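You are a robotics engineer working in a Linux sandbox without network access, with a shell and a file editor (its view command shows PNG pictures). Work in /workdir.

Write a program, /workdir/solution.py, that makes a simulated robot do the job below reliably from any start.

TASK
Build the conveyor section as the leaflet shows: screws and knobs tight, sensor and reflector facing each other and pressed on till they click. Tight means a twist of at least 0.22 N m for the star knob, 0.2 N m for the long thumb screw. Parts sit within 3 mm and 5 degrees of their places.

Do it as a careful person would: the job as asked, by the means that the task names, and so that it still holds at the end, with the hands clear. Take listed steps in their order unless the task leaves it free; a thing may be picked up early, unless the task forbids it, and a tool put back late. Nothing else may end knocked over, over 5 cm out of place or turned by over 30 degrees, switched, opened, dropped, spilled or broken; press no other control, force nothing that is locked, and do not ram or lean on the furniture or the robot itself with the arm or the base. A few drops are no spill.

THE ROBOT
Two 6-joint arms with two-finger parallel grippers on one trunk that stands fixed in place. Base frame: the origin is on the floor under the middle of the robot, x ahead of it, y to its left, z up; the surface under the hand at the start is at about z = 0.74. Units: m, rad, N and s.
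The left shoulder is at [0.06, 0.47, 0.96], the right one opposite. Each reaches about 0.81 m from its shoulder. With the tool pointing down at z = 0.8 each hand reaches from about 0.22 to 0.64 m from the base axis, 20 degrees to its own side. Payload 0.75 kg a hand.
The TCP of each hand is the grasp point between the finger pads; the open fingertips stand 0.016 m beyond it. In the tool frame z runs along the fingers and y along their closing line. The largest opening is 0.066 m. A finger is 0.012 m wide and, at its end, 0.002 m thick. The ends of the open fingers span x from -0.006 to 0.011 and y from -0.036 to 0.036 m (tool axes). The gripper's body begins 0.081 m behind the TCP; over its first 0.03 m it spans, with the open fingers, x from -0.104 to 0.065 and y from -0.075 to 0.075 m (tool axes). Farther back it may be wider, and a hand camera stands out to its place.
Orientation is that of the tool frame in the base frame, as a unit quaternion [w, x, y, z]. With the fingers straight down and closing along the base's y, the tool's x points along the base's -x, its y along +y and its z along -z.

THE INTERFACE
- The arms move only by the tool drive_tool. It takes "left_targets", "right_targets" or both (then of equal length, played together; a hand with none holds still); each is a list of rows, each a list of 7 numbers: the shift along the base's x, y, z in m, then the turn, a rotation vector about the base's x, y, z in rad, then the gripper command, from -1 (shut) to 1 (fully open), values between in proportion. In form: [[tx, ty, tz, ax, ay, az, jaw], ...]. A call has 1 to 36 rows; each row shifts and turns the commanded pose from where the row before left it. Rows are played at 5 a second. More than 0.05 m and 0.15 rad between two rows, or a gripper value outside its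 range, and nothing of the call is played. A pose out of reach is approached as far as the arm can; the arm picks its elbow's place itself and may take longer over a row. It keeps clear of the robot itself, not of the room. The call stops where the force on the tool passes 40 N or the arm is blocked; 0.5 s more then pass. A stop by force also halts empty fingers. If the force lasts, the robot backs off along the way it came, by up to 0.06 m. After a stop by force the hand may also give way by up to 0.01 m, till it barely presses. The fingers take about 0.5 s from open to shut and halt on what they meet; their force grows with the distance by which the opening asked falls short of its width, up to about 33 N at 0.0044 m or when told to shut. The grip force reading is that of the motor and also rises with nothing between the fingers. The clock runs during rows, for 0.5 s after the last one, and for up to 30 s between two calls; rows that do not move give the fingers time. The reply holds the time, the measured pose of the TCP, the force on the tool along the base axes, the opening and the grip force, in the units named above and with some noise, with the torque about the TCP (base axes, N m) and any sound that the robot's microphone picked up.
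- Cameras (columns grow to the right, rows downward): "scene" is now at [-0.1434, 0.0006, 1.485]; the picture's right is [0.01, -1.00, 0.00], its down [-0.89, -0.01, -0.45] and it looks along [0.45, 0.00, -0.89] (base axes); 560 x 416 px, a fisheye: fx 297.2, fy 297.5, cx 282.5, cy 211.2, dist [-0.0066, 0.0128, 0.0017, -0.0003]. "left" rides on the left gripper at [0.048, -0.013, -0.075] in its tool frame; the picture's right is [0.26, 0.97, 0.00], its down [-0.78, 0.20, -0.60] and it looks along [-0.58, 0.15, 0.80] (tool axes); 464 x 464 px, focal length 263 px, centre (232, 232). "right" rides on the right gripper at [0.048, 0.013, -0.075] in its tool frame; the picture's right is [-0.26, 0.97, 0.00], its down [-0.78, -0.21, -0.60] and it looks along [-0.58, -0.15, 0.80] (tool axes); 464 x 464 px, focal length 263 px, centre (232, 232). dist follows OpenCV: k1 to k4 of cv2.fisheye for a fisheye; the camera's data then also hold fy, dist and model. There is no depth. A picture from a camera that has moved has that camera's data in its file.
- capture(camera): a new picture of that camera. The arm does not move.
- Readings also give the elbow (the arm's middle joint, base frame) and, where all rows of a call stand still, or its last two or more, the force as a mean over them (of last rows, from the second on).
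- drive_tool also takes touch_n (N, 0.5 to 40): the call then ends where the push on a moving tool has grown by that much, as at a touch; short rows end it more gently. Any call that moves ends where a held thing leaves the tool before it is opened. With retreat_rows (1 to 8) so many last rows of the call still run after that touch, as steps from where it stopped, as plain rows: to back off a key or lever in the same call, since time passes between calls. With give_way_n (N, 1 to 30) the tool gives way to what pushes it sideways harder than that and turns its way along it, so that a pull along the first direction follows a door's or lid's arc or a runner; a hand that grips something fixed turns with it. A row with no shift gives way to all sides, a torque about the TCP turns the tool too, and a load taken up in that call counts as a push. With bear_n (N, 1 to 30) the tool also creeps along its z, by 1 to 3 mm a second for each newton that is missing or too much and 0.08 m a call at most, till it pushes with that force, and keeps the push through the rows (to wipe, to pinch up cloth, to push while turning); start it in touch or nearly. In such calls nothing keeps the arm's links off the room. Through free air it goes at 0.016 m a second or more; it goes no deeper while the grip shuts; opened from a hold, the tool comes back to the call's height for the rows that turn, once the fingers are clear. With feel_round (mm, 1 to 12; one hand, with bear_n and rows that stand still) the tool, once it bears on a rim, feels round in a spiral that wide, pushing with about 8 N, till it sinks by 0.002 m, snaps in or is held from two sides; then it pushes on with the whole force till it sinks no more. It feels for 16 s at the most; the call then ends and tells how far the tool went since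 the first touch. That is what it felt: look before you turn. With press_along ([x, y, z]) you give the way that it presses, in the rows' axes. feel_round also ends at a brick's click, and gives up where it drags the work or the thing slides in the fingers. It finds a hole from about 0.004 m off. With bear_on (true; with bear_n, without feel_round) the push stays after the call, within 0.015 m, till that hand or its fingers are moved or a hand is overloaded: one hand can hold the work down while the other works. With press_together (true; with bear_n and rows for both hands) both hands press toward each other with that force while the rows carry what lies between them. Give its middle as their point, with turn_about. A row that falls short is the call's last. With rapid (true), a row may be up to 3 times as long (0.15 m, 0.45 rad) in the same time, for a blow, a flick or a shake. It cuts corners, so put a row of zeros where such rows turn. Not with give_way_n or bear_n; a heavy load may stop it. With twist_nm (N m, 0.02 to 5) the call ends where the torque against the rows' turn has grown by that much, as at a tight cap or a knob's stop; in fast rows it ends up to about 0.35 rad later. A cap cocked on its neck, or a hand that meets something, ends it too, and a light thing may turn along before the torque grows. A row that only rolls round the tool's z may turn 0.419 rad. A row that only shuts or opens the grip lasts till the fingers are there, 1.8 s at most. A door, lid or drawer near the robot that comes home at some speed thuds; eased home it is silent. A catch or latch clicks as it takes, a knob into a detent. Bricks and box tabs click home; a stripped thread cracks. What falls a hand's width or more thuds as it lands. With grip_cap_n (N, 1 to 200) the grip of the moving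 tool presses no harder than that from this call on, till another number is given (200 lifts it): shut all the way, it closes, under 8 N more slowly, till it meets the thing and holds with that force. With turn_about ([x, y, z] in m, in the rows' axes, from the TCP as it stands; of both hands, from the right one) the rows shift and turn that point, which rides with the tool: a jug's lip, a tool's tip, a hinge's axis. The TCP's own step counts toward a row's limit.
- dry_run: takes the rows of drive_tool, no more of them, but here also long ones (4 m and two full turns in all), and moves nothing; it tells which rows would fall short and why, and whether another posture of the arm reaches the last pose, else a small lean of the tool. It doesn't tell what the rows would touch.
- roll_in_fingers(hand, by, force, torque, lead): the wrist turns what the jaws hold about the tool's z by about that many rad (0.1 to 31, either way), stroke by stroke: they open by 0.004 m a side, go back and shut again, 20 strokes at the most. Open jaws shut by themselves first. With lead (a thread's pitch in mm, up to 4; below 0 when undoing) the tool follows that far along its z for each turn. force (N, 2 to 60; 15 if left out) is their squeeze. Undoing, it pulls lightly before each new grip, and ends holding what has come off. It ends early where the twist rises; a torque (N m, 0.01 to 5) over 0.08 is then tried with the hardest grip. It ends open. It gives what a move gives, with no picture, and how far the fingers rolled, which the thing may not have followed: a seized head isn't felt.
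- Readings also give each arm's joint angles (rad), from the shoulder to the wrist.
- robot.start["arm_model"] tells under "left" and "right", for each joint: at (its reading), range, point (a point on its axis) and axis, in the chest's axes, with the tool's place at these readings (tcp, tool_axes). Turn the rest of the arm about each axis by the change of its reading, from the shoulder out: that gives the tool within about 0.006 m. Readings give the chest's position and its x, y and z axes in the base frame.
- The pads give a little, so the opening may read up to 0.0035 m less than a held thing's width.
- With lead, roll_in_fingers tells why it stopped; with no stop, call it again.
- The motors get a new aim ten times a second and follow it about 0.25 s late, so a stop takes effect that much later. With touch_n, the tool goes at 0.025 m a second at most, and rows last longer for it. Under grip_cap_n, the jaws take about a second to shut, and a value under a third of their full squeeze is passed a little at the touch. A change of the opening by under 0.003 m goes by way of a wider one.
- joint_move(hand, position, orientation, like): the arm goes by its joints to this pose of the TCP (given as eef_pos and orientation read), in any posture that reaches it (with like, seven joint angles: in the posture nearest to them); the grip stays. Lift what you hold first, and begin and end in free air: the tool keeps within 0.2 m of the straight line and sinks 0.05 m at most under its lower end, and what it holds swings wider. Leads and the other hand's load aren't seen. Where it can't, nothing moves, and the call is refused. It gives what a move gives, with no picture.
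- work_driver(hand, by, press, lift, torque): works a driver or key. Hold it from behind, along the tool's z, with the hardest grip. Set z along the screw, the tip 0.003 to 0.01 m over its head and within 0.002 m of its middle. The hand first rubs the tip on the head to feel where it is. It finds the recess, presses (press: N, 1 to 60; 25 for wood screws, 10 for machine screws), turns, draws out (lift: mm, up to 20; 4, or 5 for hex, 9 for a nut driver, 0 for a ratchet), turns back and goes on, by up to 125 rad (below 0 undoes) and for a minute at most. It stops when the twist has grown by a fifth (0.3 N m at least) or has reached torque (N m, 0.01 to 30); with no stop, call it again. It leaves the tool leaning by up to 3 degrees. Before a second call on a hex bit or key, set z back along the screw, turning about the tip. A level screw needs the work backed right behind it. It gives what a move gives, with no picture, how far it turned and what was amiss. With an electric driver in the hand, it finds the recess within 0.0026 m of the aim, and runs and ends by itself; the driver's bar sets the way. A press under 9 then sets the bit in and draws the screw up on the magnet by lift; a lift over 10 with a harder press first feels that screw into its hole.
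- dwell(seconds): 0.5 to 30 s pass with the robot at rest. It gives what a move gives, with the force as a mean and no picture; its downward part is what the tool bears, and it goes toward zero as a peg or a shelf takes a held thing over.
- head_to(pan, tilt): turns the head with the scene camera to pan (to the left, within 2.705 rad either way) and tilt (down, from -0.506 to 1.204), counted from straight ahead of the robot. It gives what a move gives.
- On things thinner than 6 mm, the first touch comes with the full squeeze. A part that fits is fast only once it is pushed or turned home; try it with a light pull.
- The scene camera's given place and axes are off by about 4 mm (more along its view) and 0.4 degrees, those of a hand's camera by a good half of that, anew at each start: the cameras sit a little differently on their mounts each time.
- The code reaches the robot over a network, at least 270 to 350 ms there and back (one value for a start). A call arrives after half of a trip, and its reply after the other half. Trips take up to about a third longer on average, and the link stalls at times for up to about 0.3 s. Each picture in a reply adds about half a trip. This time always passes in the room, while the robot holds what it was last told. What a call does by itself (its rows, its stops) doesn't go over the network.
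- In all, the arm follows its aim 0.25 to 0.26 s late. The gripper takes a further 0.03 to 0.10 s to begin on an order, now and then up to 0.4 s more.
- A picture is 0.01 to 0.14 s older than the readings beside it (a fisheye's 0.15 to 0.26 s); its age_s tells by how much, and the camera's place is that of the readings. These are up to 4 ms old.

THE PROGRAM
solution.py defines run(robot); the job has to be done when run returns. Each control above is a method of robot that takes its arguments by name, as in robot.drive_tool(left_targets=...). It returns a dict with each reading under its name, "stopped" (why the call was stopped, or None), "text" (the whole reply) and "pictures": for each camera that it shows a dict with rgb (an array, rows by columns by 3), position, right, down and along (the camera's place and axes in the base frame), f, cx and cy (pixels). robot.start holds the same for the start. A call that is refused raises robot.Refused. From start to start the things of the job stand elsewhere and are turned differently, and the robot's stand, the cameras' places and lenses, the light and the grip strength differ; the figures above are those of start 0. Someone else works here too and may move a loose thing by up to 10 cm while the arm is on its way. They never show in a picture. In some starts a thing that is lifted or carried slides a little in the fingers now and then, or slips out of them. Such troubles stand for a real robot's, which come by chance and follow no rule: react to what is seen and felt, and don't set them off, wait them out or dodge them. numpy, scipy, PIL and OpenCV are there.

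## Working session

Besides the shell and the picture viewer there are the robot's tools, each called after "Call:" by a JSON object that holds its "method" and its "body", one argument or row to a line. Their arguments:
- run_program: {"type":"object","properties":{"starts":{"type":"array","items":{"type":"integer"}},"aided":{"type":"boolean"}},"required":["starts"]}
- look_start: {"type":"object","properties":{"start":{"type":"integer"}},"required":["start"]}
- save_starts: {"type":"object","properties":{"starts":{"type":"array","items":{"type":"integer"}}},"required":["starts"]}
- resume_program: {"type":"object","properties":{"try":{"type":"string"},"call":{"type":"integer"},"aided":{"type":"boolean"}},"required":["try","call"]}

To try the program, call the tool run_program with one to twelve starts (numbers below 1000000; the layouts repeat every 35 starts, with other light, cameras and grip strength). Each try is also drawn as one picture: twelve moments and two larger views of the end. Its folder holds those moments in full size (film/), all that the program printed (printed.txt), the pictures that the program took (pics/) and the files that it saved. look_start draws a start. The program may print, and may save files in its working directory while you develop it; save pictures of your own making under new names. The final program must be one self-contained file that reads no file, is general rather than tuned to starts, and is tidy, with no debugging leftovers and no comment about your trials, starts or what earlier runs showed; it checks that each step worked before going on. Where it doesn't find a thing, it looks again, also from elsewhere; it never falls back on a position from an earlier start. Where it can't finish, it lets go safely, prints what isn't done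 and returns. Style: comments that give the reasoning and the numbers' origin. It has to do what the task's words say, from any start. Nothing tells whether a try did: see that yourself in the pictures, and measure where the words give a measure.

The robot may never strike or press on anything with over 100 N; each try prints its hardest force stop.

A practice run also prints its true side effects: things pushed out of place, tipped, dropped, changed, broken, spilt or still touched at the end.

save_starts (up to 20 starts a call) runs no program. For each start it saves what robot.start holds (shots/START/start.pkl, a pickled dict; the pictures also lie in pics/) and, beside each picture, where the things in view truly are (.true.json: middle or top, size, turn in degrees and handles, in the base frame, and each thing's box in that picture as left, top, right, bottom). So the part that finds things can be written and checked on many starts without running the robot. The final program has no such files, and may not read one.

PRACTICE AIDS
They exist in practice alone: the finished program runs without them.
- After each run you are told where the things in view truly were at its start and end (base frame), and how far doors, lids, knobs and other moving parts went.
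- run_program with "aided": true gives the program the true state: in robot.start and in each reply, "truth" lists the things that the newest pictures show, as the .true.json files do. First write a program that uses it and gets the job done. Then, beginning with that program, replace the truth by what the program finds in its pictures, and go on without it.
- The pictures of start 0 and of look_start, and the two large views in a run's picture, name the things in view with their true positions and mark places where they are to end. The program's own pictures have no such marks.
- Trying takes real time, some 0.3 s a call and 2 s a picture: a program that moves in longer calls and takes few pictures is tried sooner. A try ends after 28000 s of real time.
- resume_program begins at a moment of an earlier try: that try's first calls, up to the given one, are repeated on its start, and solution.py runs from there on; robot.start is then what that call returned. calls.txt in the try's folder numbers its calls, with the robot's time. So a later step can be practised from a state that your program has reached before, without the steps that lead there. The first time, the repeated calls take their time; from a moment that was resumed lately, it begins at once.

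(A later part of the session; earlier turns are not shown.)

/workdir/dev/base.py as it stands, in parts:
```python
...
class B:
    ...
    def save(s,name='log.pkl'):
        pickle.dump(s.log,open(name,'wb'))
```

```bash
cd /workdir; sed -n 192,320p src/p8_job.py; sed -n 524,611p src/p8_job.py; sed -n 140,223p src/p3_parts.py
```

```text
    def align(self, arm, seat, rise):
        """Holds the part over its seat, seeing both in one picture. Gives the tool's pose for the part when seated."""
        goal, checked = None, False
        for _ in range(4):
            if goal is None:
                self.go(arm, raised(self.rig.frame @ seat @ inv(arm.held), rise + 0.004))
            seen = self.sight_frame(self.see_held(arm))
            if seen is None and not checked:
                self.rig.frame_moved(0.006, 0.02)
                self.go(arm, viewpoint(arm, self.rig.frame[:3, 3], 0.3))
                if self.sight_frame(self.see_held(arm)) is None:
                    raise Trouble("the frame is no longer where it was")
                goal, checked = None, True
                continue
            seen = self.rig.frame if seen is None else seen
            last, goal = goal, seen @ seat @ inv(arm.held)
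            say("  align", mmdeg(gap(seen @ seat, arm.tool() @ arm.held)), "lean %.0f" % (angle_between(goal[:3, 2], -EZ) / DEG))
            arm.settle(raised(goal, rise + 0.002 * (last is None)), 0.7 * MM, 2)
            if last is not None and norm(gap(goal, last)[:3]) < 1.2 * MM:
                break
        if goal is None:
            raise Trouble("the frame could not be made out")
        return goal

    def landings(self, arm, goal, entry, count, within=np.inf, doubt=1.2 * MM):
        """Sets the held part down on its rim again and again, and yields the goal under the tool and the height over it.
        The joints stick, so it lands a millimetre or so off its aim and cannot be slid. The readings tell where it
        landed, and the next aim is the likeliest spot that is left. Only landings within a distance
        of their aim are yielded; that distance grows by a tenth each time."""
        steps = np.arange(-6, 6.1, 0.25) * MM
        spots = np.stack(np.meshgrid(steps, steps), -1).reshape(-1, 2)
        odds, bias = np.exp(-0.5 * (spots ** 2).sum(1) / doubt ** 2), np.zeros(2)
        for k in range(count):
            aim = spots[np.argmax(odds)]
            target = shifted(goal, np.r_[aim + bias, entry])
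            path = [inverse(arm.shoulder, raised(target, z * MM)) for z in (4, 4, 2, 0, -2.5, -5, -6.5)]
            stopped = arm.follow(path, free=False)
            if stopped or not arm.holds():
                raise Trouble(f"the {arm.thing.name} could not be set down ({stopped or 'it slipped'})")
            spot, height = np.split(gap(arm.tool(), goal)[:3], [2])
            say("   peck", k, aim / MM, mmdeg(gap(arm.tool(), goal)))
            if norm(aim - spot) < within * (1 + 0.1 * k):
                yield shifted(goal, np.r_[spot, 0]), height[0]
                if arm.thing.kind is SCREW:
                    # Its tip stays at the aim while the pressed arm gives sideways, so it swings in the fingers.
                    seated, spot = goal @ arm.held, aim
                    arm.move(raised(goal, entry + 0.005), free=False)
                    self.see_held(arm, 0.01)
                    goal = seated @ inv(arm.held)
                    arm.settle(raised(goal, entry + 0.005), 0.7 * MM, 2)
                odds *= 1 - 0.85 * np.exp(-0.5 * ((spots - spot) ** 2).sum(1) / (0.7 * MM) ** 2)
            bias += 0.4 * (aim - spot)

    def insert(self, arm, seat, entry):
        """Gets the held part into its holes and down on its seat. Gives the tool's pose there."""
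        # A screw that has swung far in the fingers is better gripped anew.
        for count, doubt in ((6, 1.4), (7, 2.1)) if arm.thing.kind is SCREW else ((10, 1.2), (16, 2.1), (24, 3.0)):
            for goal, height in self.landings(arm, self.align(arm, seat, entry + 0.003), entry, count, doubt=doubt * MM):
                if height < entry - 0.0027:
                    arm.move(raised(goal, -0.003), 0.03, free=False)
                    say("  down", mmdeg(gap(arm.tool(), goal)), arm.reading("wrist_force"))
                    if gap(arm.tool(), goal)[2] < 0.003 and arm.holds():
                        return goal
                    break
            arm.move(raised(goal, entry + 0.006), 0.04, free=False)
            arm.reset_aim()
            self.rig.frame_moved(0.0015, 0.005)
        raise Trouble(f"the {arm.thing.name} would not go into its place")

    def see_seated(self, arm, thing, seat, distances=(0, 0.2, 0.25)):
        """Measures a released part against the frame in one picture; gives its pose on the frame.
        A distance of 0 is the look from where the hand is."""
        thing.seat = seat
        self.rig.frame_moved(0.001, 0.003)
        for distance in distances:
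            view = self.look_at(thing.kind, self.rig.frame @ seat, distance, arm) if distance else self.look(arm)
            seen = self.sight_frame(view)
            thing.T = (self.rig.frame if seen is None else seen) @ seat
            starts, tilt = spins(thing.T, EZ, thing.kind.lobes), 2
            if thing.kind is STOP:  # it lies flat, but may have slid
                starts, tilt = starts + search(view, thing.shape, thing.T, 0.012, np.arange(-15, 16, 3) * DEG), 0.5
            if thing.kind is SCREW and not thing.caught:  # it can lean by 27 degrees in the stop's hole
                leans = [swivelled(thing.T, carry(thing.T, (0, 0, 0.004)), rot(EZ * turn) @ EX * lean * DEG)
                         for lean in range(4, 33, 4) for turn in np.arange(0, 2 * math.pi, 4 / lean)]
                starts += best_slides([view], thing.shape, leans, cube(1.5, 1.5), 14)
            prior = spread((2.5, 2.5, 1), (tilt, tilt, 4))
            found = max((fit(view, thing.shape, T, prior) for T in starts), key=lambda f: f.score)
            self.rig.note("seated " + thing.name, view, found, thing)
            if seen is None:
                self.check_frame()
            elif found.score > 0.5 * arm.keenness:
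                return seat @ inv(thing.T) @ found.T
        return seat if thing.caught else self.lose(thing)

    def fit_part(self, place):
        goal = self.rig.frame @ place.seat
        for screw in self.spare_parts(SCREW) if place.kind in (STOP, SCREW) else ():
            if norm(screw.centre - carry(self.rig.frame, np.array([HOLE_X, 0, PLATE_TOP + 50]) * MM)) < 0.075:
                self.take_out(screw)
        if place.kind is SCREW:
            self.check_stop(self.fitted["end stop"])
        spare = sorted(self.spare_parts(place.kind), key=lambda t: norm(t.centre - goal[:3, 3]))[:2]
        # A roller for a slot that its hand cannot reach is passed on by way of a nearer slot.
        earlier = [self.fitted[p.name] for p in self.places[:self.places.index(place)] if p.kind is place.kind is ROLLER]
        relays = earlier * (self.nearest_arm(spare[0].centre) is not self.nearest_arm(goal[:3, 3]))
        upright = place.kind is KNOB
        thing = next((t for t in spare + relays if self.plan(self.station(t), self.station(t, goal), upright, 5)), spare[0])
        self.unfit(thing)
        arm = self.fetch(thing, place.seat, upright)
        seat = inv(self.rig.frame) @ self.best_goal(arm, self.rig.frame @ place.seat)
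        {STOP: self.lay_stop, SCREW: self.stand_screw, KNOB: self.start_knob,
         SENSOR: self.press_on, REFLECTOR: self.press_on}.get(place.kind, self.drop_in)(arm, thing, seat, place.entry)
        self.fitted[place.name] = thing

    def unfit(self, thing):
        self.fitted = {name: t for name, t in self.fitted.items() if t is not thing}

    def spare_parts(self, kind):
        return [t for t in self.things if t.kind is kind and t not in self.fitted.values()]

    # -- and what is their own

    def drop_in(self, arm, thing, seat, entry):
        """Rollers and rails."""
        self.insert(arm, seat, entry)
        self.let_go(arm)
        self.see_seated(arm, thing, seat)

    def lay_stop(self, arm, thing, seat, entry):
    # -- the order of things

    def prepare(self):
        for arm in self.arms:
            arm.reset_aim()
            self.park(arm)
        self.find_frame()
        from_head = self.rig.frame
        for arm in self.arms:
            self.calibrate(arm)
        self.head_fix = self.rig.frame @ inv(from_head)
        for thing in self.things:
            thing.T = self.head_fix @ thing.T
        self.places = leaflet_places(int(np.sign(self.rig.frame[0, 1])))
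        self.seek(list(STOCK))

    def find_again(self, kinds):
        """A part that is not on the bench may have fallen on the frame."""
        self.seek(kinds)
        self.hunts += 1
        for kind in kinds:
            spots = [self.lost_at.get(kind)] + list(carry(self.rig.frame, [(0.09, 0, 0), (-0.09, 0, 0)]))
            for spot in spots:
                if self.missing(kind) and spot is not None:
                    self.hunt(kind, spot, 0.6 * math.sin(2 * self.hunts))
        if any(self.missing(kind) for kind in kinds):
            raise Trouble("it was not found")

    def next_step(self):
        """The first thing in the leaflet's order that is not done: (its name, a method, its arguments), or None."""
        if not self.places:
            return "finding the parts", self.prepare, ()
        if lost := [kind for kind in STOCK if self.missing(kind) and kind is not BLOCK]:
            return f"looking for the {lost[0].name}", self.find_again, (lost,)
        self.fitted = {name: t for name, t in self.fitted.items() if t in self.things and t.seat is not None}
        loose = []
        for place, following in zip(self.places, self.places[1:] + self.places[:1]):
            if place.name not in self.fitted:
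                if self.awkwardness(self.rig.frame, self.owners())[1] > self.slack:
                    return "bringing the frame near", self.bring_frame_near, ()
                return f"fitting the {place.name}", self.fit_part, (place,)
            if place.kind in THREADS and not self.fitted[place.name].caught:
                return f"starting the {place.name}", self.catch_thread, (place,)
            loose += [place] * (not self.is_done(place))
            if loose and following.kind is not SCREW:  # the stop has to be free to shift till both screws have caught
                return f"tightening the {loose[0].name}", self.tighten, (loose[0],)
        return None

    def is_done(self, place):
        return place.name in self.fitted and (place.kind not in THREADS or self.fitted[place.name].tight)

    def work(self):
        failures = {}
        while step := self.next_step():
            name, method, arguments = step
            checkpoint(self, name)
            try:
                method(*arguments)
            except Exception as trouble:  # a freak picture that upsets the arithmetic is a trouble like any other
                print(f"While {name}: {trouble}.")
                say("TROUBLE", name, trouble, "" if isinstance(trouble, Trouble) else __import__("traceback").format_exc())
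                failures[name] = failures.get(name, 0) + 1
                for _ in range(3):
                    try:
                        self.recover()
                        if self.places and "frame" in str(trouble):  # it may have been moved
                            self.check_frame()
                        break
                    except Exception as further:
                        print(f"Then: {further}.")
                        say("TROUBLE then", further)
                if failures[name] == (3 if method == self.find_again else 7) or any(arm.thing for arm in self.arms):
                    break
        try:
            for arm in self.arms:
                if arm.thing:  # it is lowered till it rests on something
                    arm.move(at_height(arm.tool(), TABLE + 0.019), 0.05, free=False, touch_n=5)
                    self.let_go(arm)
            self.use(None)
        except Trouble as trouble:
            print(f"While drawing the arm back: {trouble}.")
        left = [place.name for place in self.places if not self.is_done(place)] if self.places else ["the whole job"]
        print(f"Not done: {', '.join(left)}." if left else "The conveyor section is built.")


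def run(robot):
    robot = Counted(robot)
    Job(robot).work()
FRAME = frame_shape()
PAD = np.array([3, 0, 10]) * MM  # the middle of the finger pads in the tool frame


class Kind:
    """A kind of thing: how it looks, lies and is gripped.

    rest: its pose when it lies on the table at x = y = yaw = 0.
    turns: how many like poses it has in a full turn on the table."""

    def __init__(self, name, shape, rest, turns, grasps=()):
        self.name, self.shape, self.rest, self.turns = name, shape, rest, turns
        self.lobes = range(-32, 33, 8) if turns == 5 else [0]  # turns to try where only its outline tells them apart
        self.grasps = sorted(grasps, key=lambda g: g.cost + (g.lean / 34) ** 2)  # the likeliest first

    def freedom(self, span):
        """The prior for fitting it as it lies. A screw may rest on its tip or on its shoulder."""
        rise, tilt = (1.5, 2) if self is SCREW else (0.7, 0.3)
        return spread((span / MM, span / MM, rise), (tilt, tilt, 20))

    def rests(self, T):
        """The heights at which it may lie: a roller in its rack is 8 mm higher than one on the table."""
        if self is ROLLER and T[2, 3] < TABLE + 0.03 and abs(T[2, 0]) < 0.05:
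            return [at_height(T, TABLE + z * MM) for z in (22, 14)]
        return [T]

    def lying(self, x, y, yaw):
        """Its pose on the table with its middle over x, y."""
        T = flat(0, 0, yaw) @ self.rest
        return shifted(T, np.r_[[x, y] - carry(T, self.shape.middle)[:2], 0])

    def alike(self, T):
        """Poses that come to the same as T, since the part is round or alike at both ends."""
        if self is ROLLER:
            return [S for end in spins(T, EZ, (0, 180)) for S in spins(end, EX, range(-42, 43, 6))]
        return spins(T, EZ, range(0, 360, {SCREW: 12, KNOB: 30, RAIL: 180}.get(self, 360)))


# tool: the tool's pose in the part's frame. skews: by how many degrees the open fingers may come at it askew.
Grasp = namedtuple("Grasp", "tool width cost lean skews")


def grasps(point, width, yaws=(0, 180), leans=range(-60, 43, 6), cost=0.0, skews=(0,)):
    """Grasps with this point (mm) between the pads. The tool points along the part's -z, turned by
    each yaw and then leant about its closing line by each lean (degrees)."""
    turns = [(rot(EZ * yaw * DEG) @ DOWN @ rot(EY * lean * DEG), lean) for yaw in yaws for lean in leans]
    return [Grasp(pose(R, np.array(point) * MM - R @ PAD), width * MM, cost, lean, skews) for R, lean in turns]


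ROLLER = Kind("roller", roller_shape(), at(z=14), 2,
              [g for x in (-30, 0, 30) for g in grasps((x, 0, 0), 28, cost=abs(x) / 8, skews=(0, -22, 22, -42, 42))])
RAIL = Kind("guide rail", rail_shape(), at(), 2,
            [g for x in (-30, -15, 0, 15, 30) for g in grasps((x, 0, 13), 22, cost=abs(x) / 25)])
STOP = Kind("end stop", stop_shape(), at(), 1, grasps((-20, 0, 33), 12, (90, 270), skews=(0, -20, 20, -40, 40)))
# The screw lies on its head's rim and its tip. It is gripped with the camera on the tip's side.
SCREW = Kind("thumb screw", screw_shape(), at(z=3.5, R=rot(EY * 82 * DEG)), 1,
             grasps((0, 0, 64), 25, [0], range(-106, -39, 6))
             + grasps((-2, 0, 34), 14, [0], range(-124, -63, 6), 1.5, (0, -25, 25, -45, 45)))
# The knob is gripped with its axis on the tool's, so that the wrist alone can turn it.
KNOB = Kind("star knob", knob_shape(), at(), 5, grasps((-3, 0, 19.5), 35, [0]))
EYE_GRASPS = (grasps((0, 0, 30), 24, skews=(0, -12, 12))
              + grasps((0, 0, 34), 21, (90, 270), cost=0.3, skews=(0, -12, 12)))
SENSOR = Kind("light sensor", eye_shape(lens=True), at(), 1, EYE_GRASPS)
REFLECTOR = Kind("reflector", eye_shape(lens=False), at(), 1, EYE_GRASPS)
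BASE = Kind("frame", FRAME, at(), 1)
BLOCK = Kind("wooden block", block_shape(), at(), 2)
LEAFLET = Kind("leaflet", leaflet_shape(), at(z=5, R=rot(EY * 30 * DEG)), 1)

# How many there are of each kind, and the merit (see Overview) that parts true finds from false ones.
STOCK = {RAIL: (2, 0.33), STOP: (1, 0.25), BLOCK: (1, 0.24), ROLLER: (6, 0.22),
         SENSOR: (1, 0.1), REFLECTOR: (1, 0.17), SCREW: (2, 0.22), KNOB: (2, 0.24)}


class Thing:
    """Something on the bench. seat is its pose in the frame's axes, while it rests on the frame."""

    def __init__(self, kind, T):
        self.kind, self.shape, self.name, self.T, self.seat = kind, kind.shape, kind.name, T, None
        self.doubtful = False  # it was found in an odd pose, and no grip has yet borne that out
        self.caught = self.tight = False  # of a thread

    @property
    def centre(self):
        return carry(self.T, self.shape.middle)
```

```bash
cd /workdir; python3 - <<'E'
from PIL import Image, ImageDraw
import glob
for s,n in ((1116,8),(1065,8),(1075,12)):
    fs=sorted(glob.glob(f'runs/042_start{s}/pics/*.png'))[-n:]
    W=Image.new('RGB',(464*4,464*((n+3)//4)))
    for i,f in enumerate(fs):
        im=Image.open(f).convert('RGB').resize((464,464)); ImageDraw.Draw(im).text((4,4),f.split('/')[-1],fill=(255,255,0))
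        W.paste(im,(464*(i%4),464*(i//4)))
    W.save(f'/tmp/s{s}.png')
E
```

```text
(no output)
```

View /tmp/s1116.png

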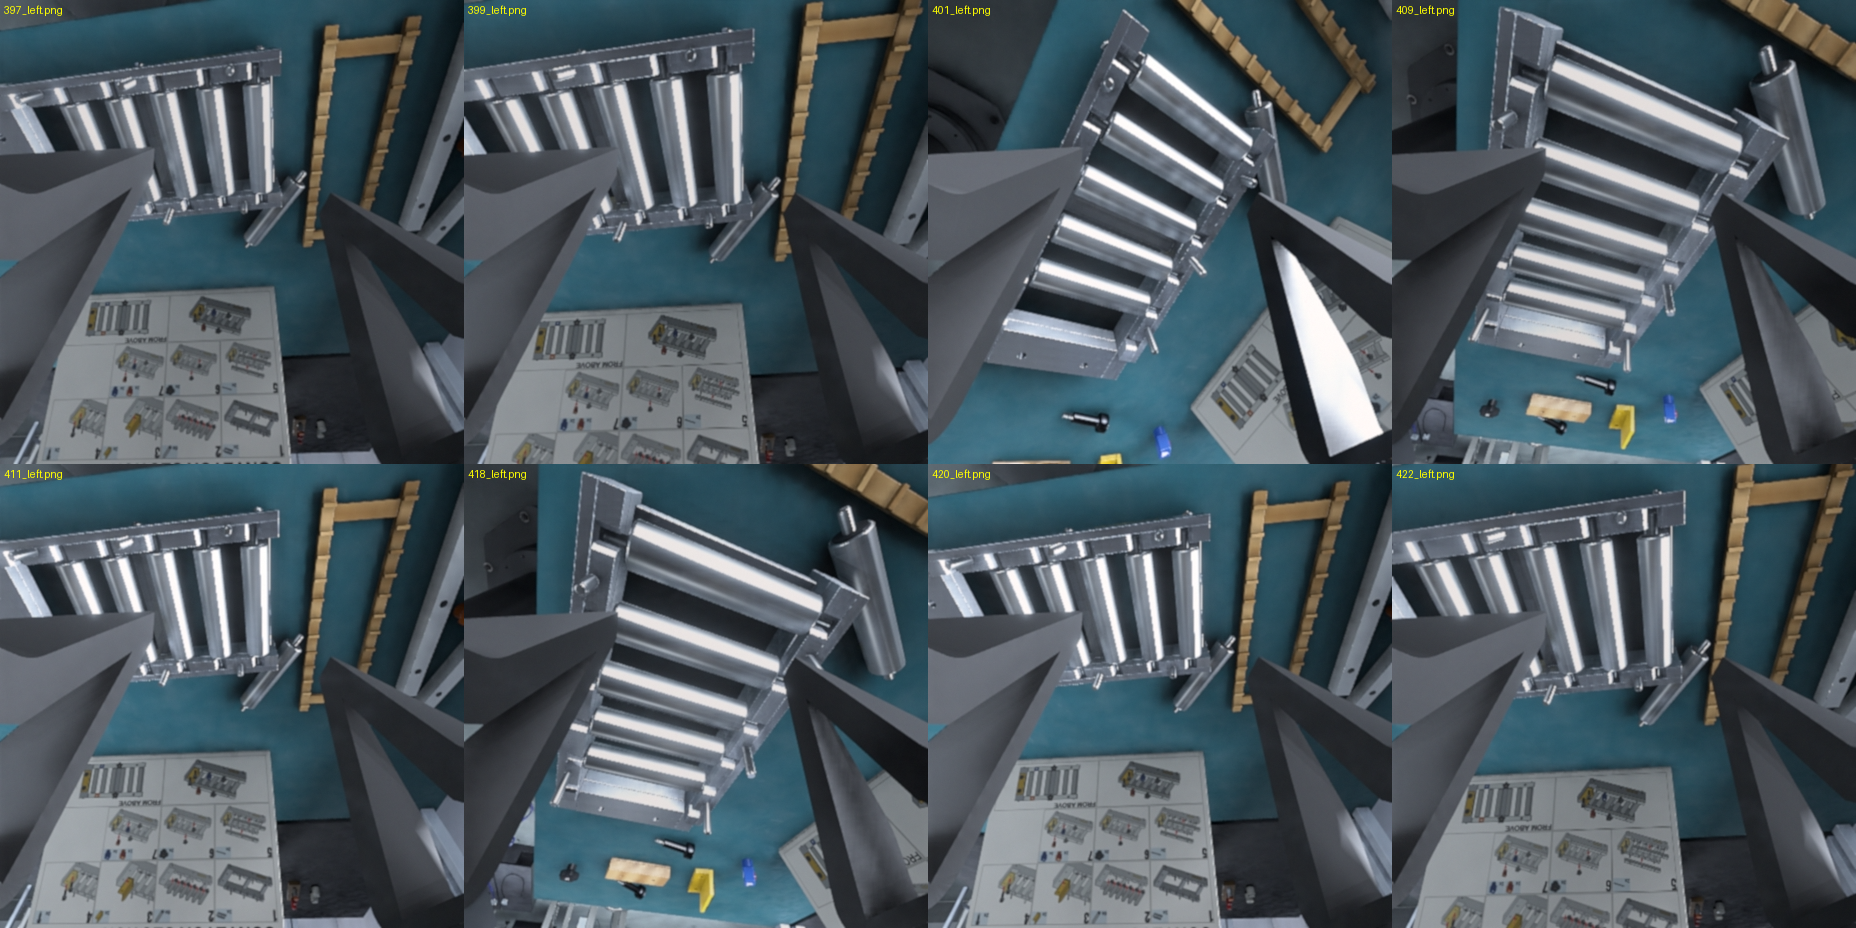

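View /tmp/s1065.png

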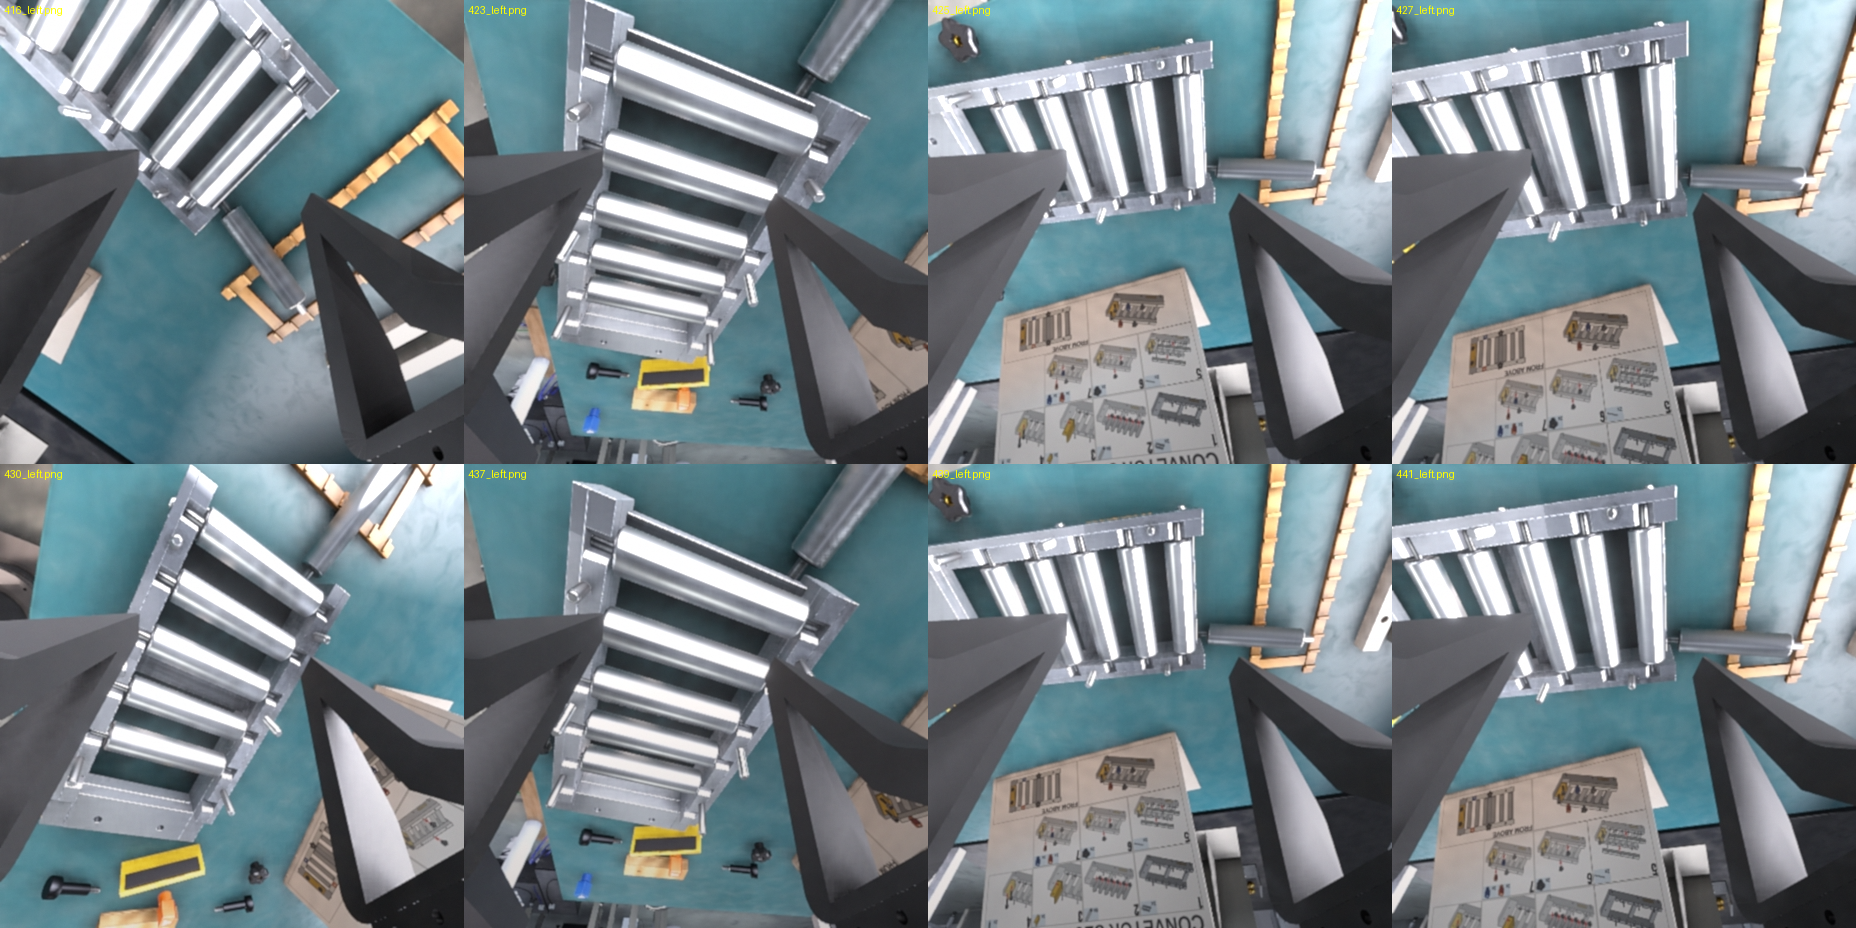

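View /tmp/s1075.png

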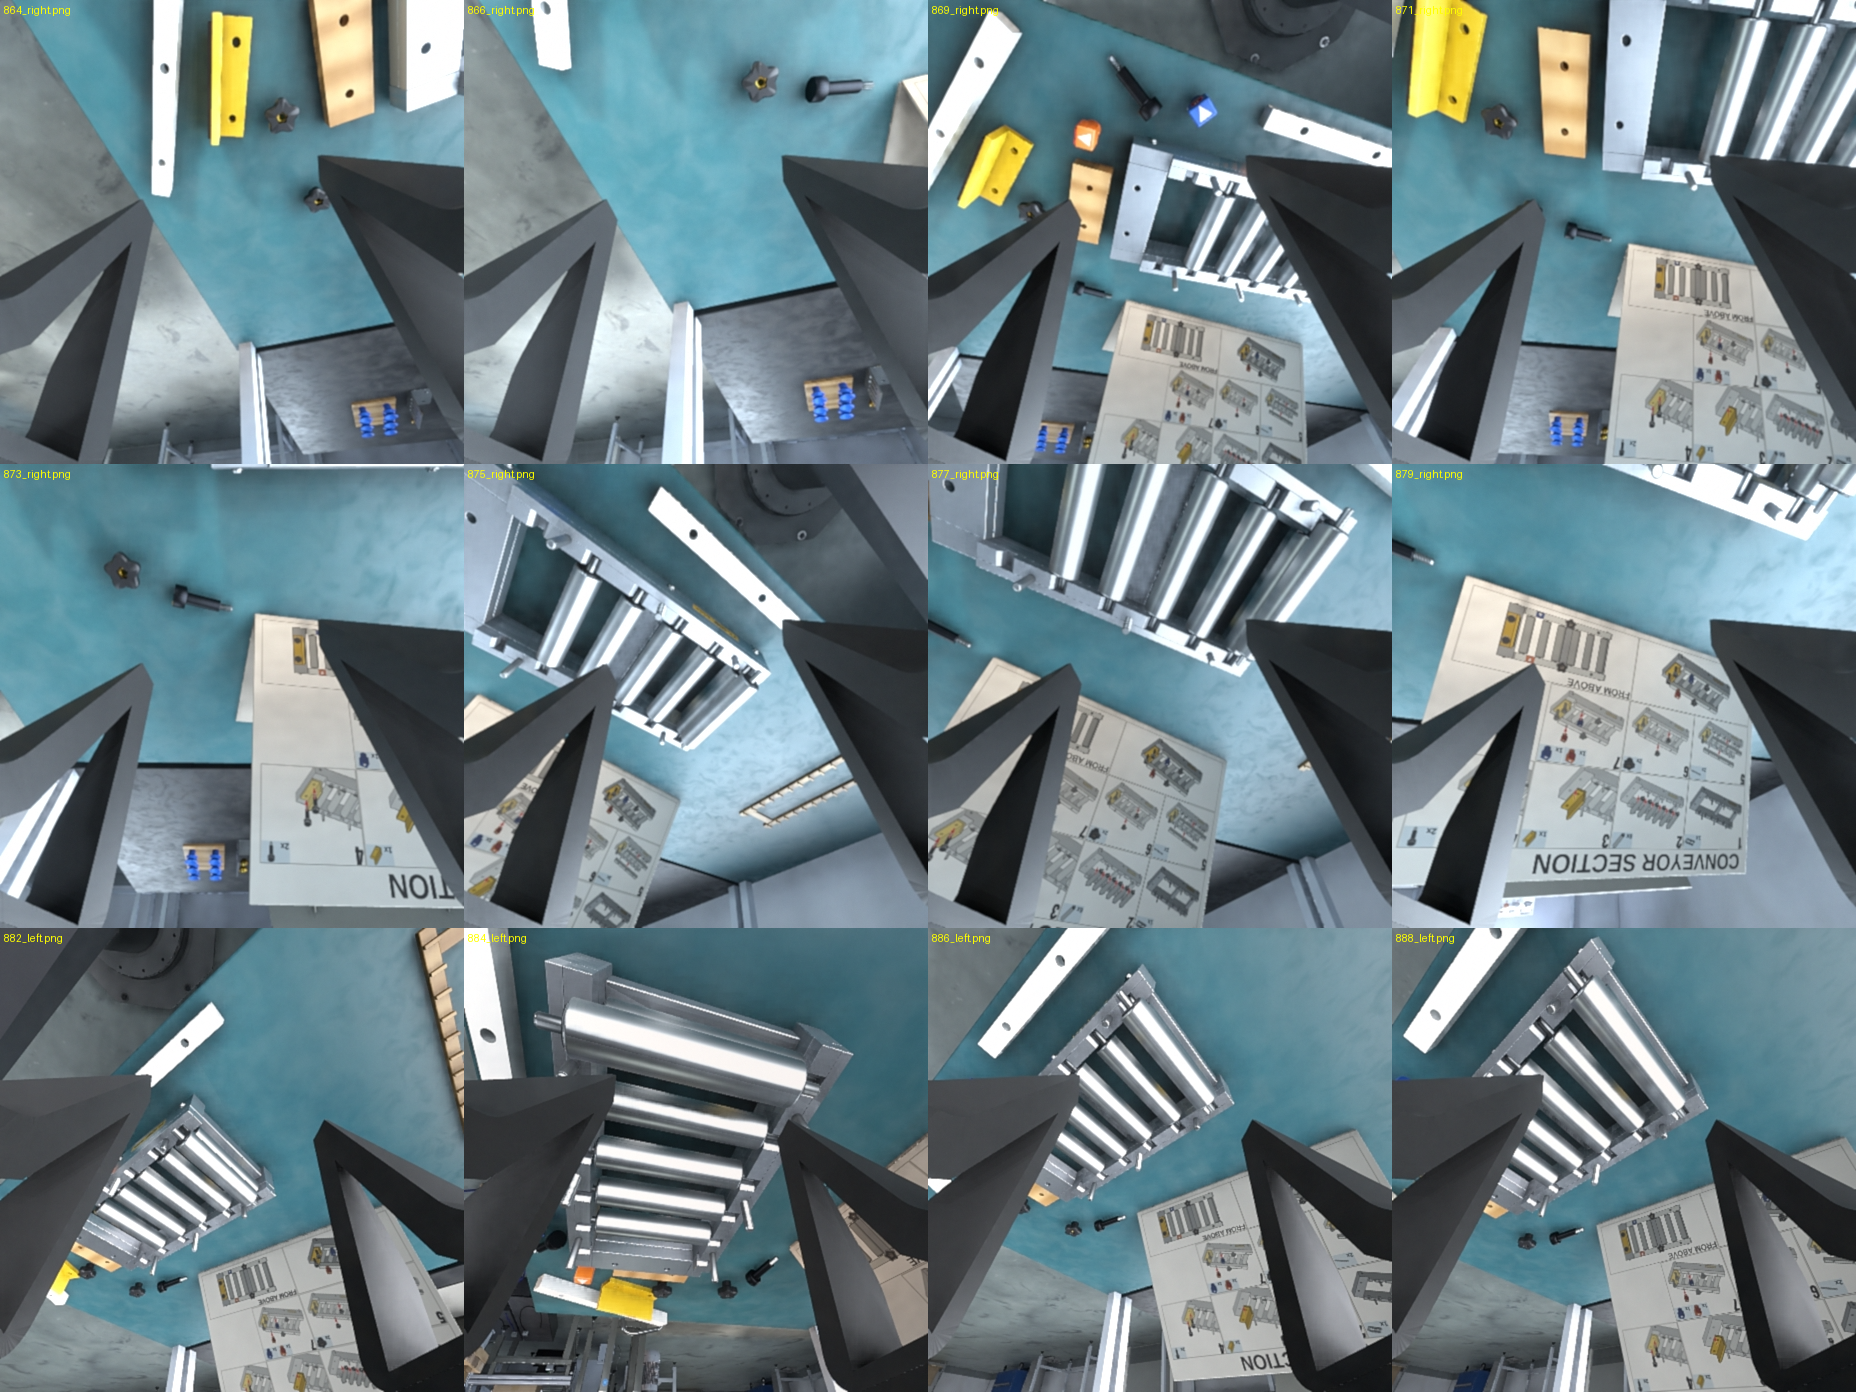

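```bash
cd /workdir; sed -n 51,260p src/p4_overview.py; grep -n "def search_aim" -A28 src/p2_vision.py; grep -n "^class View" -A32 src/p2_vision.py; cat runs/042_start1116/pics/411_left.json
```

```text
class Overview:
    """What stands out from the bench in a picture. The bench's colour changes smoothly with light and
    sheen, so it is followed outward from its bluest-green patches for as long as no edge is met."""

    def __init__(self, view, bench=None):
        """bench: the cells of the bench's top, if they are known already."""
        self.view = view
        r, g, b = np.moveaxis(np.log(view.rgb.astype(np.float32) + 10), -1, 0)
        colour = blur(np.stack([(r + g + b) / 3, r - g, g - b], -1), 0.6)
        soft = blur(colour, 0.9)
        slope = np.hypot(cv2.Sobel(soft, -1, 1, 0), cv2.Sobel(soft, -1, 0, 1)).max(2) / 8
        central = self.covered((np.abs(GRID - (0.55, 0)) < (0.22, 0.6)).all(2) if bench is None else bench) & (slope < 0.03)
        if central.sum() < 200:
            central = slope <= np.median(slope)
        teal = central & (colour[..., 1] < np.percentile(colour[central][:, 1], 20) + 0.15)
        teal &= np.abs(colour[..., 2] - np.median(colour[teal][:, 2])) < 0.12
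        bare = teal = ~grown(~teal, 1)
        for _ in range(12):
            small = cv2.resize(np.dstack([colour * bare[..., None], bare]), None, fx=0.5, fy=0.5,
                               interpolation=cv2.INTER_AREA)
            small = blur(small, 1.8) + 0.02 * blur(small, 6) + 1e-4 * small.mean((0, 1))
            bright, red, yellow = np.moveaxis(colour - cv2.resize(small[..., :3] / small[..., 3:], r.shape[::-1]), -1, 0)
            # Grey parts differ from the bench by 0.25 to 0.4 in log red over green; shadows darken it by up to 0.5.
            odd = np.max([red / 0.22, bright / 0.4, -bright / 0.75, np.abs(yellow) / 0.25], 0).clip(0, 1)
            smooth = (odd < 0.4) & (slope < 0.04) & (view.blind == 0)
            patches = cv2.connectedComponents(smooth.astype(np.uint8), connectivity=4)[1]
            bare = np.isin(patches, patches[teal]) & smooth
        self.bare = self.plan(bare | (odd < 0.4) & grown(bare, 2) & (bright > -0.2), 0) > 0.5
        self.odd, self.dark = odd, ramp(bright, 0.6, -0.1)
        plain = odd * ramp(np.abs(yellow), 0.4, 0.25)
        warm = ramp(yellow, 0.1, 0.25)  # strong light washes the colours out, so these are lenient
        self.signs = {BASE: odd, LEAFLET: odd, ROLLER: plain, RAIL: plain * ramp(bright, -0.2, 0.4),
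                      STOP: odd * (0.4 + 0.3 * warm + 0.3 * ramp(yellow, 0.4, 0.7)), BLOCK: odd * (0.55 + 0.45 * warm),
                      SENSOR: ramp(yellow, -0.08, -0.3), REFLECTOR: warm * ramp(red, 0.35, 0.7),
                      KNOB: plain * ramp(bright, 0.7, 0.2), SCREW: np.maximum(plain, ramp(bright, -0.3, -0.7))}
        if bench is None:
            cells = self.bare | (np.abs(GRID - (0.55, 0)) < 0.01).all(2)
            hull = cv2.convexHull(np.argwhere(cells)[:, ::-1].astype(np.int32))
            bench = ~grown(cv2.fillConvexPoly(np.zeros(self.bare.shape, np.uint8), hull, 1) == 0, 2)
        self.bench, self.on_bench = bench, self.covered(bench)
        self.open = view.blind == 0  # pixels that are not yet accounted for

    def covered(self, cells):
        """The pixels that show these cells of the table."""
        pixels = self.view.pixels(level(GRID[cells], 0))
        mask = np.zeros(self.view.blind.shape, bool)
        mask[tuple(np.round(pixels[self.view.sees(pixels)]).astype(int).T[::-1])] = True
        return ~grown(~grown(mask, 4), 4)

    def plan(self, image, height):
        """An image of the picture's size, laid out on GRID at a height over the table."""
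        pixels = self.view.pixels(level(GRID, height)).astype(np.float32)
        return cv2.remap(image.astype(np.float32), pixels, None, cv2.INTER_LINEAR)

    def silhouette(self, shape, T):
        mask = np.zeros(self.view.blind.shape, np.uint8)
        for corners in shape.solids:
            pixels = self.view.pixels(carry(T, corners)).clip(-2000, 2500)
            cv2.fillConvexPoly(mask, cv2.convexHull(np.round(pixels).astype(np.int32)), 1)
        return mask > 0

    def account_for(self, solids, margin=2):
        for shape, T in solids:
            self.open = self.open & ~grown(self.silhouette(shape, T), margin)

    def guesses(self, kind, keep, allowed):
        """The likeliest poses of a lying part: its colour fills its footprint, and the bench shows round it."""
        height = carry(kind.lying(0, 0, 0), kind.shape.middle)[2] - TABLE + 0.006 * (kind is ROLLER)
        inside, around = (self.plan(a * self.open * self.on_bench, height) for a in (self.signs[kind], self.odd))
        best, yaws = np.zeros(inside.shape), np.zeros(inside.shape)
        for yaw in np.arange(0, math.pi, max(0.015 / kind.shape.size, 4 * DEG)) if kind.shape.size > 0.07 else [0]:
            body = footprint(kind, yaw)
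            ring = grown(body, 4 if kind is ROLLER else 6) & ~grown(body, 1)
            score = overlap(inside, body) * (1 - 0.7 * overlap(around, ring))
            yaws[score > best] = yaw
            best = np.maximum(best, score)
        best *= allowed
        while keep and best.max() > 0.12:
            k = np.unravel_index(np.argmax(best), best.shape)
            yield raised(kind.lying(*GRID[k], yaws[k]), 0.006 * (kind is ROLLER))
            apart = (GRID - GRID[k]) @ rot(EZ * yaws[k])[:2, :2]
            best[np.linalg.norm(apart / (0.02 + kind.shape.size / 6, 0.025), axis=2) < 1] = 0
            keep -= 1

    def blocked(self):
        """The cells beyond the bench or under something that is not accounted for. Shadows stand out less than that."""
        return grown(~grown(self.plan(self.odd * self.open, 0.004) < 0.85, 1), 1) | ~self.bench

    def find_large(self, kind, x, turns):
        """The frame or the leaflet, by its edges alone, anywhere near the middle of the bench."""
        starts = search(self.view, kind.shape, kind.lying(x, 0.03, 0), 0.24, np.array(turns) * DEG, 8)
        fits = [fit(self.view, kind.shape, T, kind.freedom(0.02), reaches=(4, 2.5, 1.5, 1.5)) for T in starts]
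        best = max(fits, key=lambda f: f.score * self.tint(kind, f.T), default=Fit(None))
        if kind is BASE and best.count:  # end for end it looks much the same, so that is always tried too
            turned = search(self.view, FRAME, best.T, 0.008, [math.pi], 3)
            fits = [best] + [fit(self.view, FRAME, T, kind.freedom(0.02), reaches=(4, 2.5, 1.5, 1.5)) for T in turned]
            best = max(fits, key=lambda f: f.score)
        return best

    def find(self, kind, keep, allowed):
        """Edge fits of a lying part round the likeliest places."""
        step = min(0.008 / kind.shape.size, 12 * DEG)
        if kind.shape.size < 0.1:
            span, turns = 0.3 * kind.shape.size, np.arange(0, 2 * math.pi / kind.turns, step)
        else:
            span, turns = 0.015, [k * step + half for k in range(-3, 4) for half in (0, math.pi)[:3 - kind.turns]]
        for guess in self.guesses(kind, keep, allowed):
            yield max((fit(self.view, kind.shape, T, kind.freedom(span), reaches=(4, 2.5, 1.5, 1.5))
                       for rest in kind.rests(guess) for T in search(self.view, kind.shape, rest, span, turns, 4)),
                      key=lambda f: f.score, default=Fit(guess))

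    def tint(self, kind, T):
        """How much of a part's silhouette has its colour and is not yet accounted for.
        A part may overhang the bench, but the floor there tells less."""
        mask = self.silhouette(kind.shape, T) & (self.view.blind == 0)
        return float((self.signs[kind] * self.open * (0.5 + 0.5 * self.on_bench))[mask].mean()) if mask.any() else 0.0

    def marks(self, kind):
        """Where the picture has a part's colour, whatever it lies on. Known things of that colour count little."""
        marks = self.signs[kind] * (self.dark if kind in (KNOB, SCREW) else 1)
        return marks * np.where(self.open, 1, 0.6 if kind in (KNOB, SCREW, STOP) else 1)

    def marked(self, kind, T):
        mask = self.silhouette(kind.shape, T) & (self.view.blind == 0)
        return self.signs[kind][mask].mean() if mask.any() else 0.5

    def merit(self, kind, found):
        """How well a fit stands for a part that is seen whole: its edges match, it has the colour, and the bench
        shows beyond both its ends. (An outline also fits on a piece of something longer, but then that goes on.)"""
        mask = self.silhouette(kind.shape, found.T)
        if not found.count or self.view.sees(self.view.pixels(carry(found.T, kind.shape.skin))).mean() < 0.97:
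            return 0.0
        unseen = self.view.blind > 0
        ring = grown(mask, 6) & ~grown(mask, 2) & (self.open & self.on_bench | unseen)
        body = np.argwhere(mask)
        lengthwise = np.linalg.eigh(np.cov(body.T))[1][:, 1]
        along, odd = np.argwhere(ring) @ lengthwise, np.maximum(self.odd, unseen)[ring]
        ends = along < (body @ lengthwise).min() + 1, along > (body @ lengthwise).max() - 1
        return found.score * self.tint(kind, found.T) * (1 - max(odd[end].sum() / (end.sum() + 3) for end in ends))


def cube(reach_mm, step_mm):
    return np.array(list(product(np.arange(-reach_mm, reach_mm + 0.1, step_mm) * MM, repeat=3)))


def find_anyhow(sights, kind, spot):
    """Finds a part that may lie any way up, and on or against other things, in several pictures of one spot.
    Long parts are sought by their edges, and all but the longest also where their colour shows in all the pictures."""
    views, shape, groups = [sight.view for sight in sights], kind.shape, []
    solids = views[0].screens
    for view in views:
        view.mute_known()

    def in_room(points):
        return np.all([other.distance(carry(inv(T), points)) > 0 for other, T in solids], 0) & (points[:, 2] > TABLE)

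    if shape.size > 0.07:
        for sight, height in zip(sights, (0.025, 0.003, 0.05)):
            lying = raised(kind.lying(*spot[:2], 0), height)
            starts = search(sight.view, shape, lying, 0.12, np.arange(0, 2 * math.pi / kind.turns, 0.008 / shape.size), 4)
            if kind.turns == 2:  # a dull side has faint edges, but still stands out from the bench
                for guess in sight.guesses(kind, 2, np.linalg.norm(GRID - spot[:2], axis=2) < 0.25):
                    starts += search(sight.view, shape, guess, 0.012, np.arange(-10, 11, 2) * DEG, 1)
            for T in starts:
                middle, axis = carry(T, shape.middle), T[:3, :3] @ shape.lengthwise
                ray = unit(middle - sight.view.T[:3, 3])
                slides = np.array([(a * ray + b * axis) * MM for a in range(-45, 46, 3) for b in range(-28, 29, 4)])
                tilts = [swivelled(T, middle, unit(np.cross(EZ, axis)) * tilt * DEG) for tilt in range(-36, 37, 3)]
                groups.append(best_slides(views, shape, tilts, slides, 2))
    if kind not in (ROLLER, RAIL):
        cells = cube(140, 4)
        cells = cells[(cells[:, 2] > 0.006) & (cells[:, 2] < 0.11)] + (*spot[:2], TABLE)
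        odds = np.ones(len(cells))
        for sight in sights:
            pixels = sight.view.pixels(cells)
            seen = sight.view.sees(pixels)
            i = np.round(pixels).astype(int) * seen[:, None]
            odds *= np.where(seen, blur(sight.marks(kind), 5)[i[:, 1], i[:, 0]], 0.3)
        odds *= in_room(cells)
        ups = [unit(up) for up in product((-1, 0, 1), repeat=3) if any(up)]
        turns = [rot(EZ * yaw * DEG) @ Rotation.align_vectors([EZ], [up])[0].as_matrix() for up in ups
                 for yaw in range(0, 360, 10 if kind is STOP else 20)]
        for _ in range(3):
            centre = cells[np.argmax(odds)]
            odds[np.linalg.norm(cells - centre, axis=1) < 0.6 * shape.size] = 0
            poses = [pose(R, centre - R @ shape.middle) for R in turns]
            groups.append(best_slides(views, shape, poses, cube(12, 4) * (1 + 0.6 * (shape.size > 0.07)), 8))

    def judged(T):
        found = fit(views, shape, T, spread(5, 10), reaches=(4, 3, 2, 1.5, 1.5))
        inside = carry(found.T, shape.middle + 0.7 * (shape.skin - shape.middle))
        found.score *= ramp(in_room(inside).mean(), 0.7, 0.95) * ramp(found.count / shape.count, 0.4, 1.4)
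        found.score *= 0.5 + 0.5 * np.mean([sight.marked(kind, found.T) for sight in sights])
        return found

    fits = []
    for poses in groups:
        for step in np.array([0.012, 0.008, 0.005]) / shape.size:
            turned = [swivelled(T, carry(T, shape.middle), m * axis * step)
                      for T in poses for axis in np.eye(3) for m in (-1, 1)]
            poses = best_slides(views, shape, poses + turned, cube(4, 2), min(len(poses), 4))
        fits += map(judged, poses)
    # A fit may have caught a highlight for an edge, or be a little off lengthwise, so the best are jogged.
    for keep in (3, 1):
        for found in sorted(fits, key=lambda f: -f.score)[:keep]:
            middle = carry(found.T, shape.middle)
            for axis in np.r_[found.T[:3, :3].T, -found.T[:3, :3].T]:
                jogged = shifted(found.T, axis * 4 * MM), swivelled(found.T, middle, axis * 0.008 / shape.size)
                fits += map(judged, jogged)
    return max(fits, key=lambda f: f.score, default=Fit(None))
334:def search_aim(view, shape, T, keep=6):
335-    """The likeliest poses if the camera is aimed up to 7 degrees otherwise than it reads."""
336-    points, tangents = view.edges(shape, T)
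337-    if len(points) < 12:
338-        return []
339-    some, eye = slice(None, None, 1 + len(points) // 250), view.T[:3, 3]
340-    grid = np.arange(-32, 33, 2.5) / view.focal[0]
341-    turns = np.array([(a, b, c * DEG) for a in grid for b in grid for c in (-6, -4, -2, 0, 2, 4, 6)])
342-    Rs = rot(turns @ view.T[:3, :3].T)
343-    scores = view.agreement(np.einsum("kij,nj->kni", Rs, points[some] - eye) + eye, tangents[some])
344-    found = []
345-    for _ in range(keep):
346-        k = np.argmax(scores)
347-        found.append(pose(Rs[k], eye - Rs[k] @ eye) @ T)
348-        scores[np.linalg.norm((turns - turns[k])[:, :2], axis=1) < 7 / view.focal[0]] = -1
349-    return found
350-
130:class View:
131-    """One picture with its camera's pose T (columns: right, down, along)."""
132-
133-    EDGE = 0.02  # the slope of sqrt(brightness) per pixel at which an edge counts half
134-
135-    def __init__(self, picture):
136-        self.rgb = np.asarray(picture["rgb"])
137-        self.focal = np.array([picture["f"], picture.get("fy", picture["f"])])
138-        self.centre = np.array([picture["cx"], picture["cy"]]) - 0.5
139-        self.fisheye = picture.get("dist")
140-        u, _, v = np.linalg.svd(np.c_[picture["right"], picture["down"], picture["along"]])
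141-        self.T = pose(u @ v, picture["position"])
142-        self.blind = np.zeros(self.rgb.shape[:2], np.uint8)  # pixels that the fingers cover
143-        self.screens = []  # (shape, pose) of things known to stand in the view
144-        self.frame_score = 0.0
145-        # Scaled to a like brightness, and the root evens out the grain of dark and bright parts.
146-        level = np.percentile(self.rgb[::4, ::4].max(2), 75)
147-        smooth = cv2.GaussianBlur(np.sqrt(self.rgb.astype(np.float32) * (0.6 / max(level, 30)) + 0.01), (0, 0), 0.7)
148-        self.gx = cv2.Sobel(smooth, -1, 1, 0, scale=1 / 8)
149-        self.gy = cv2.Sobel(smooth, -1, 0, 1, scale=1 / 8)
150-
151-    def pixels(self, points):
152-        P = carry(inv(self.T), points)
153-        if self.fisheye is None:
154-            return P[..., :2] / np.maximum(P[..., 2:], 1e-3) * self.focal + self.centre
155-        radius = np.maximum(np.linalg.norm(P[..., :2], axis=-1, keepdims=True), 1e-9)
156-        angle = np.arctan2(radius, P[..., 2:])
157-        bent = angle * np.polyval([*self.fisheye[::-1], 1], angle ** 2)
158-        return P[..., :2] / radius * bent * self.focal + self.centre
159-
160-    def sees(self, pixels):
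161-        i = np.round(pixels).astype(int)
162-        ok = (i >= 2).all(-1) & (i < np.array(self.blind.shape[::-1]) - 2).all(-1)
{"position": [0.2885, 0.3554, 1.1028], "right": [0.1492, 0.9866, 0.0658], "down": [0.7999, -0.1595, 0.5784], "along": [0.5812, -0.0336, -0.813], "f": 262.6, "cx": 232.0, "cy": 232.0, "age_s": 0.028}
```

```bash
cd /workdir; python3 - <<'E'
from PIL import Image, ImageDraw
import glob
def sheet(s,lo,hi,name,w=260,c=7):
    fs=[f for f in sorted(glob.glob(f'runs/042_start{s}/pics/*.png')) if lo<=int(f.split('/')[-1][:3])<=hi]
    W=Image.new('RGB',(w*c,w*((len(fs)+c-1)//c)))
    for i,f in enumerate(fs):
        im=Image.open(f).convert('RGB').resize((w,w)); ImageDraw.Draw(im).text((4,4),f.split('/')[-1],fill=(255,255,0))
        W.paste(im,(w*(i%c),w*(i//c)))
    W.save(name); print(len(fs))
sheet(1116,275,385,'/tmp/a.png'); sheet(1075,270,440,'/tmp/b.png',230,8)
E
```

```text
28
40
```

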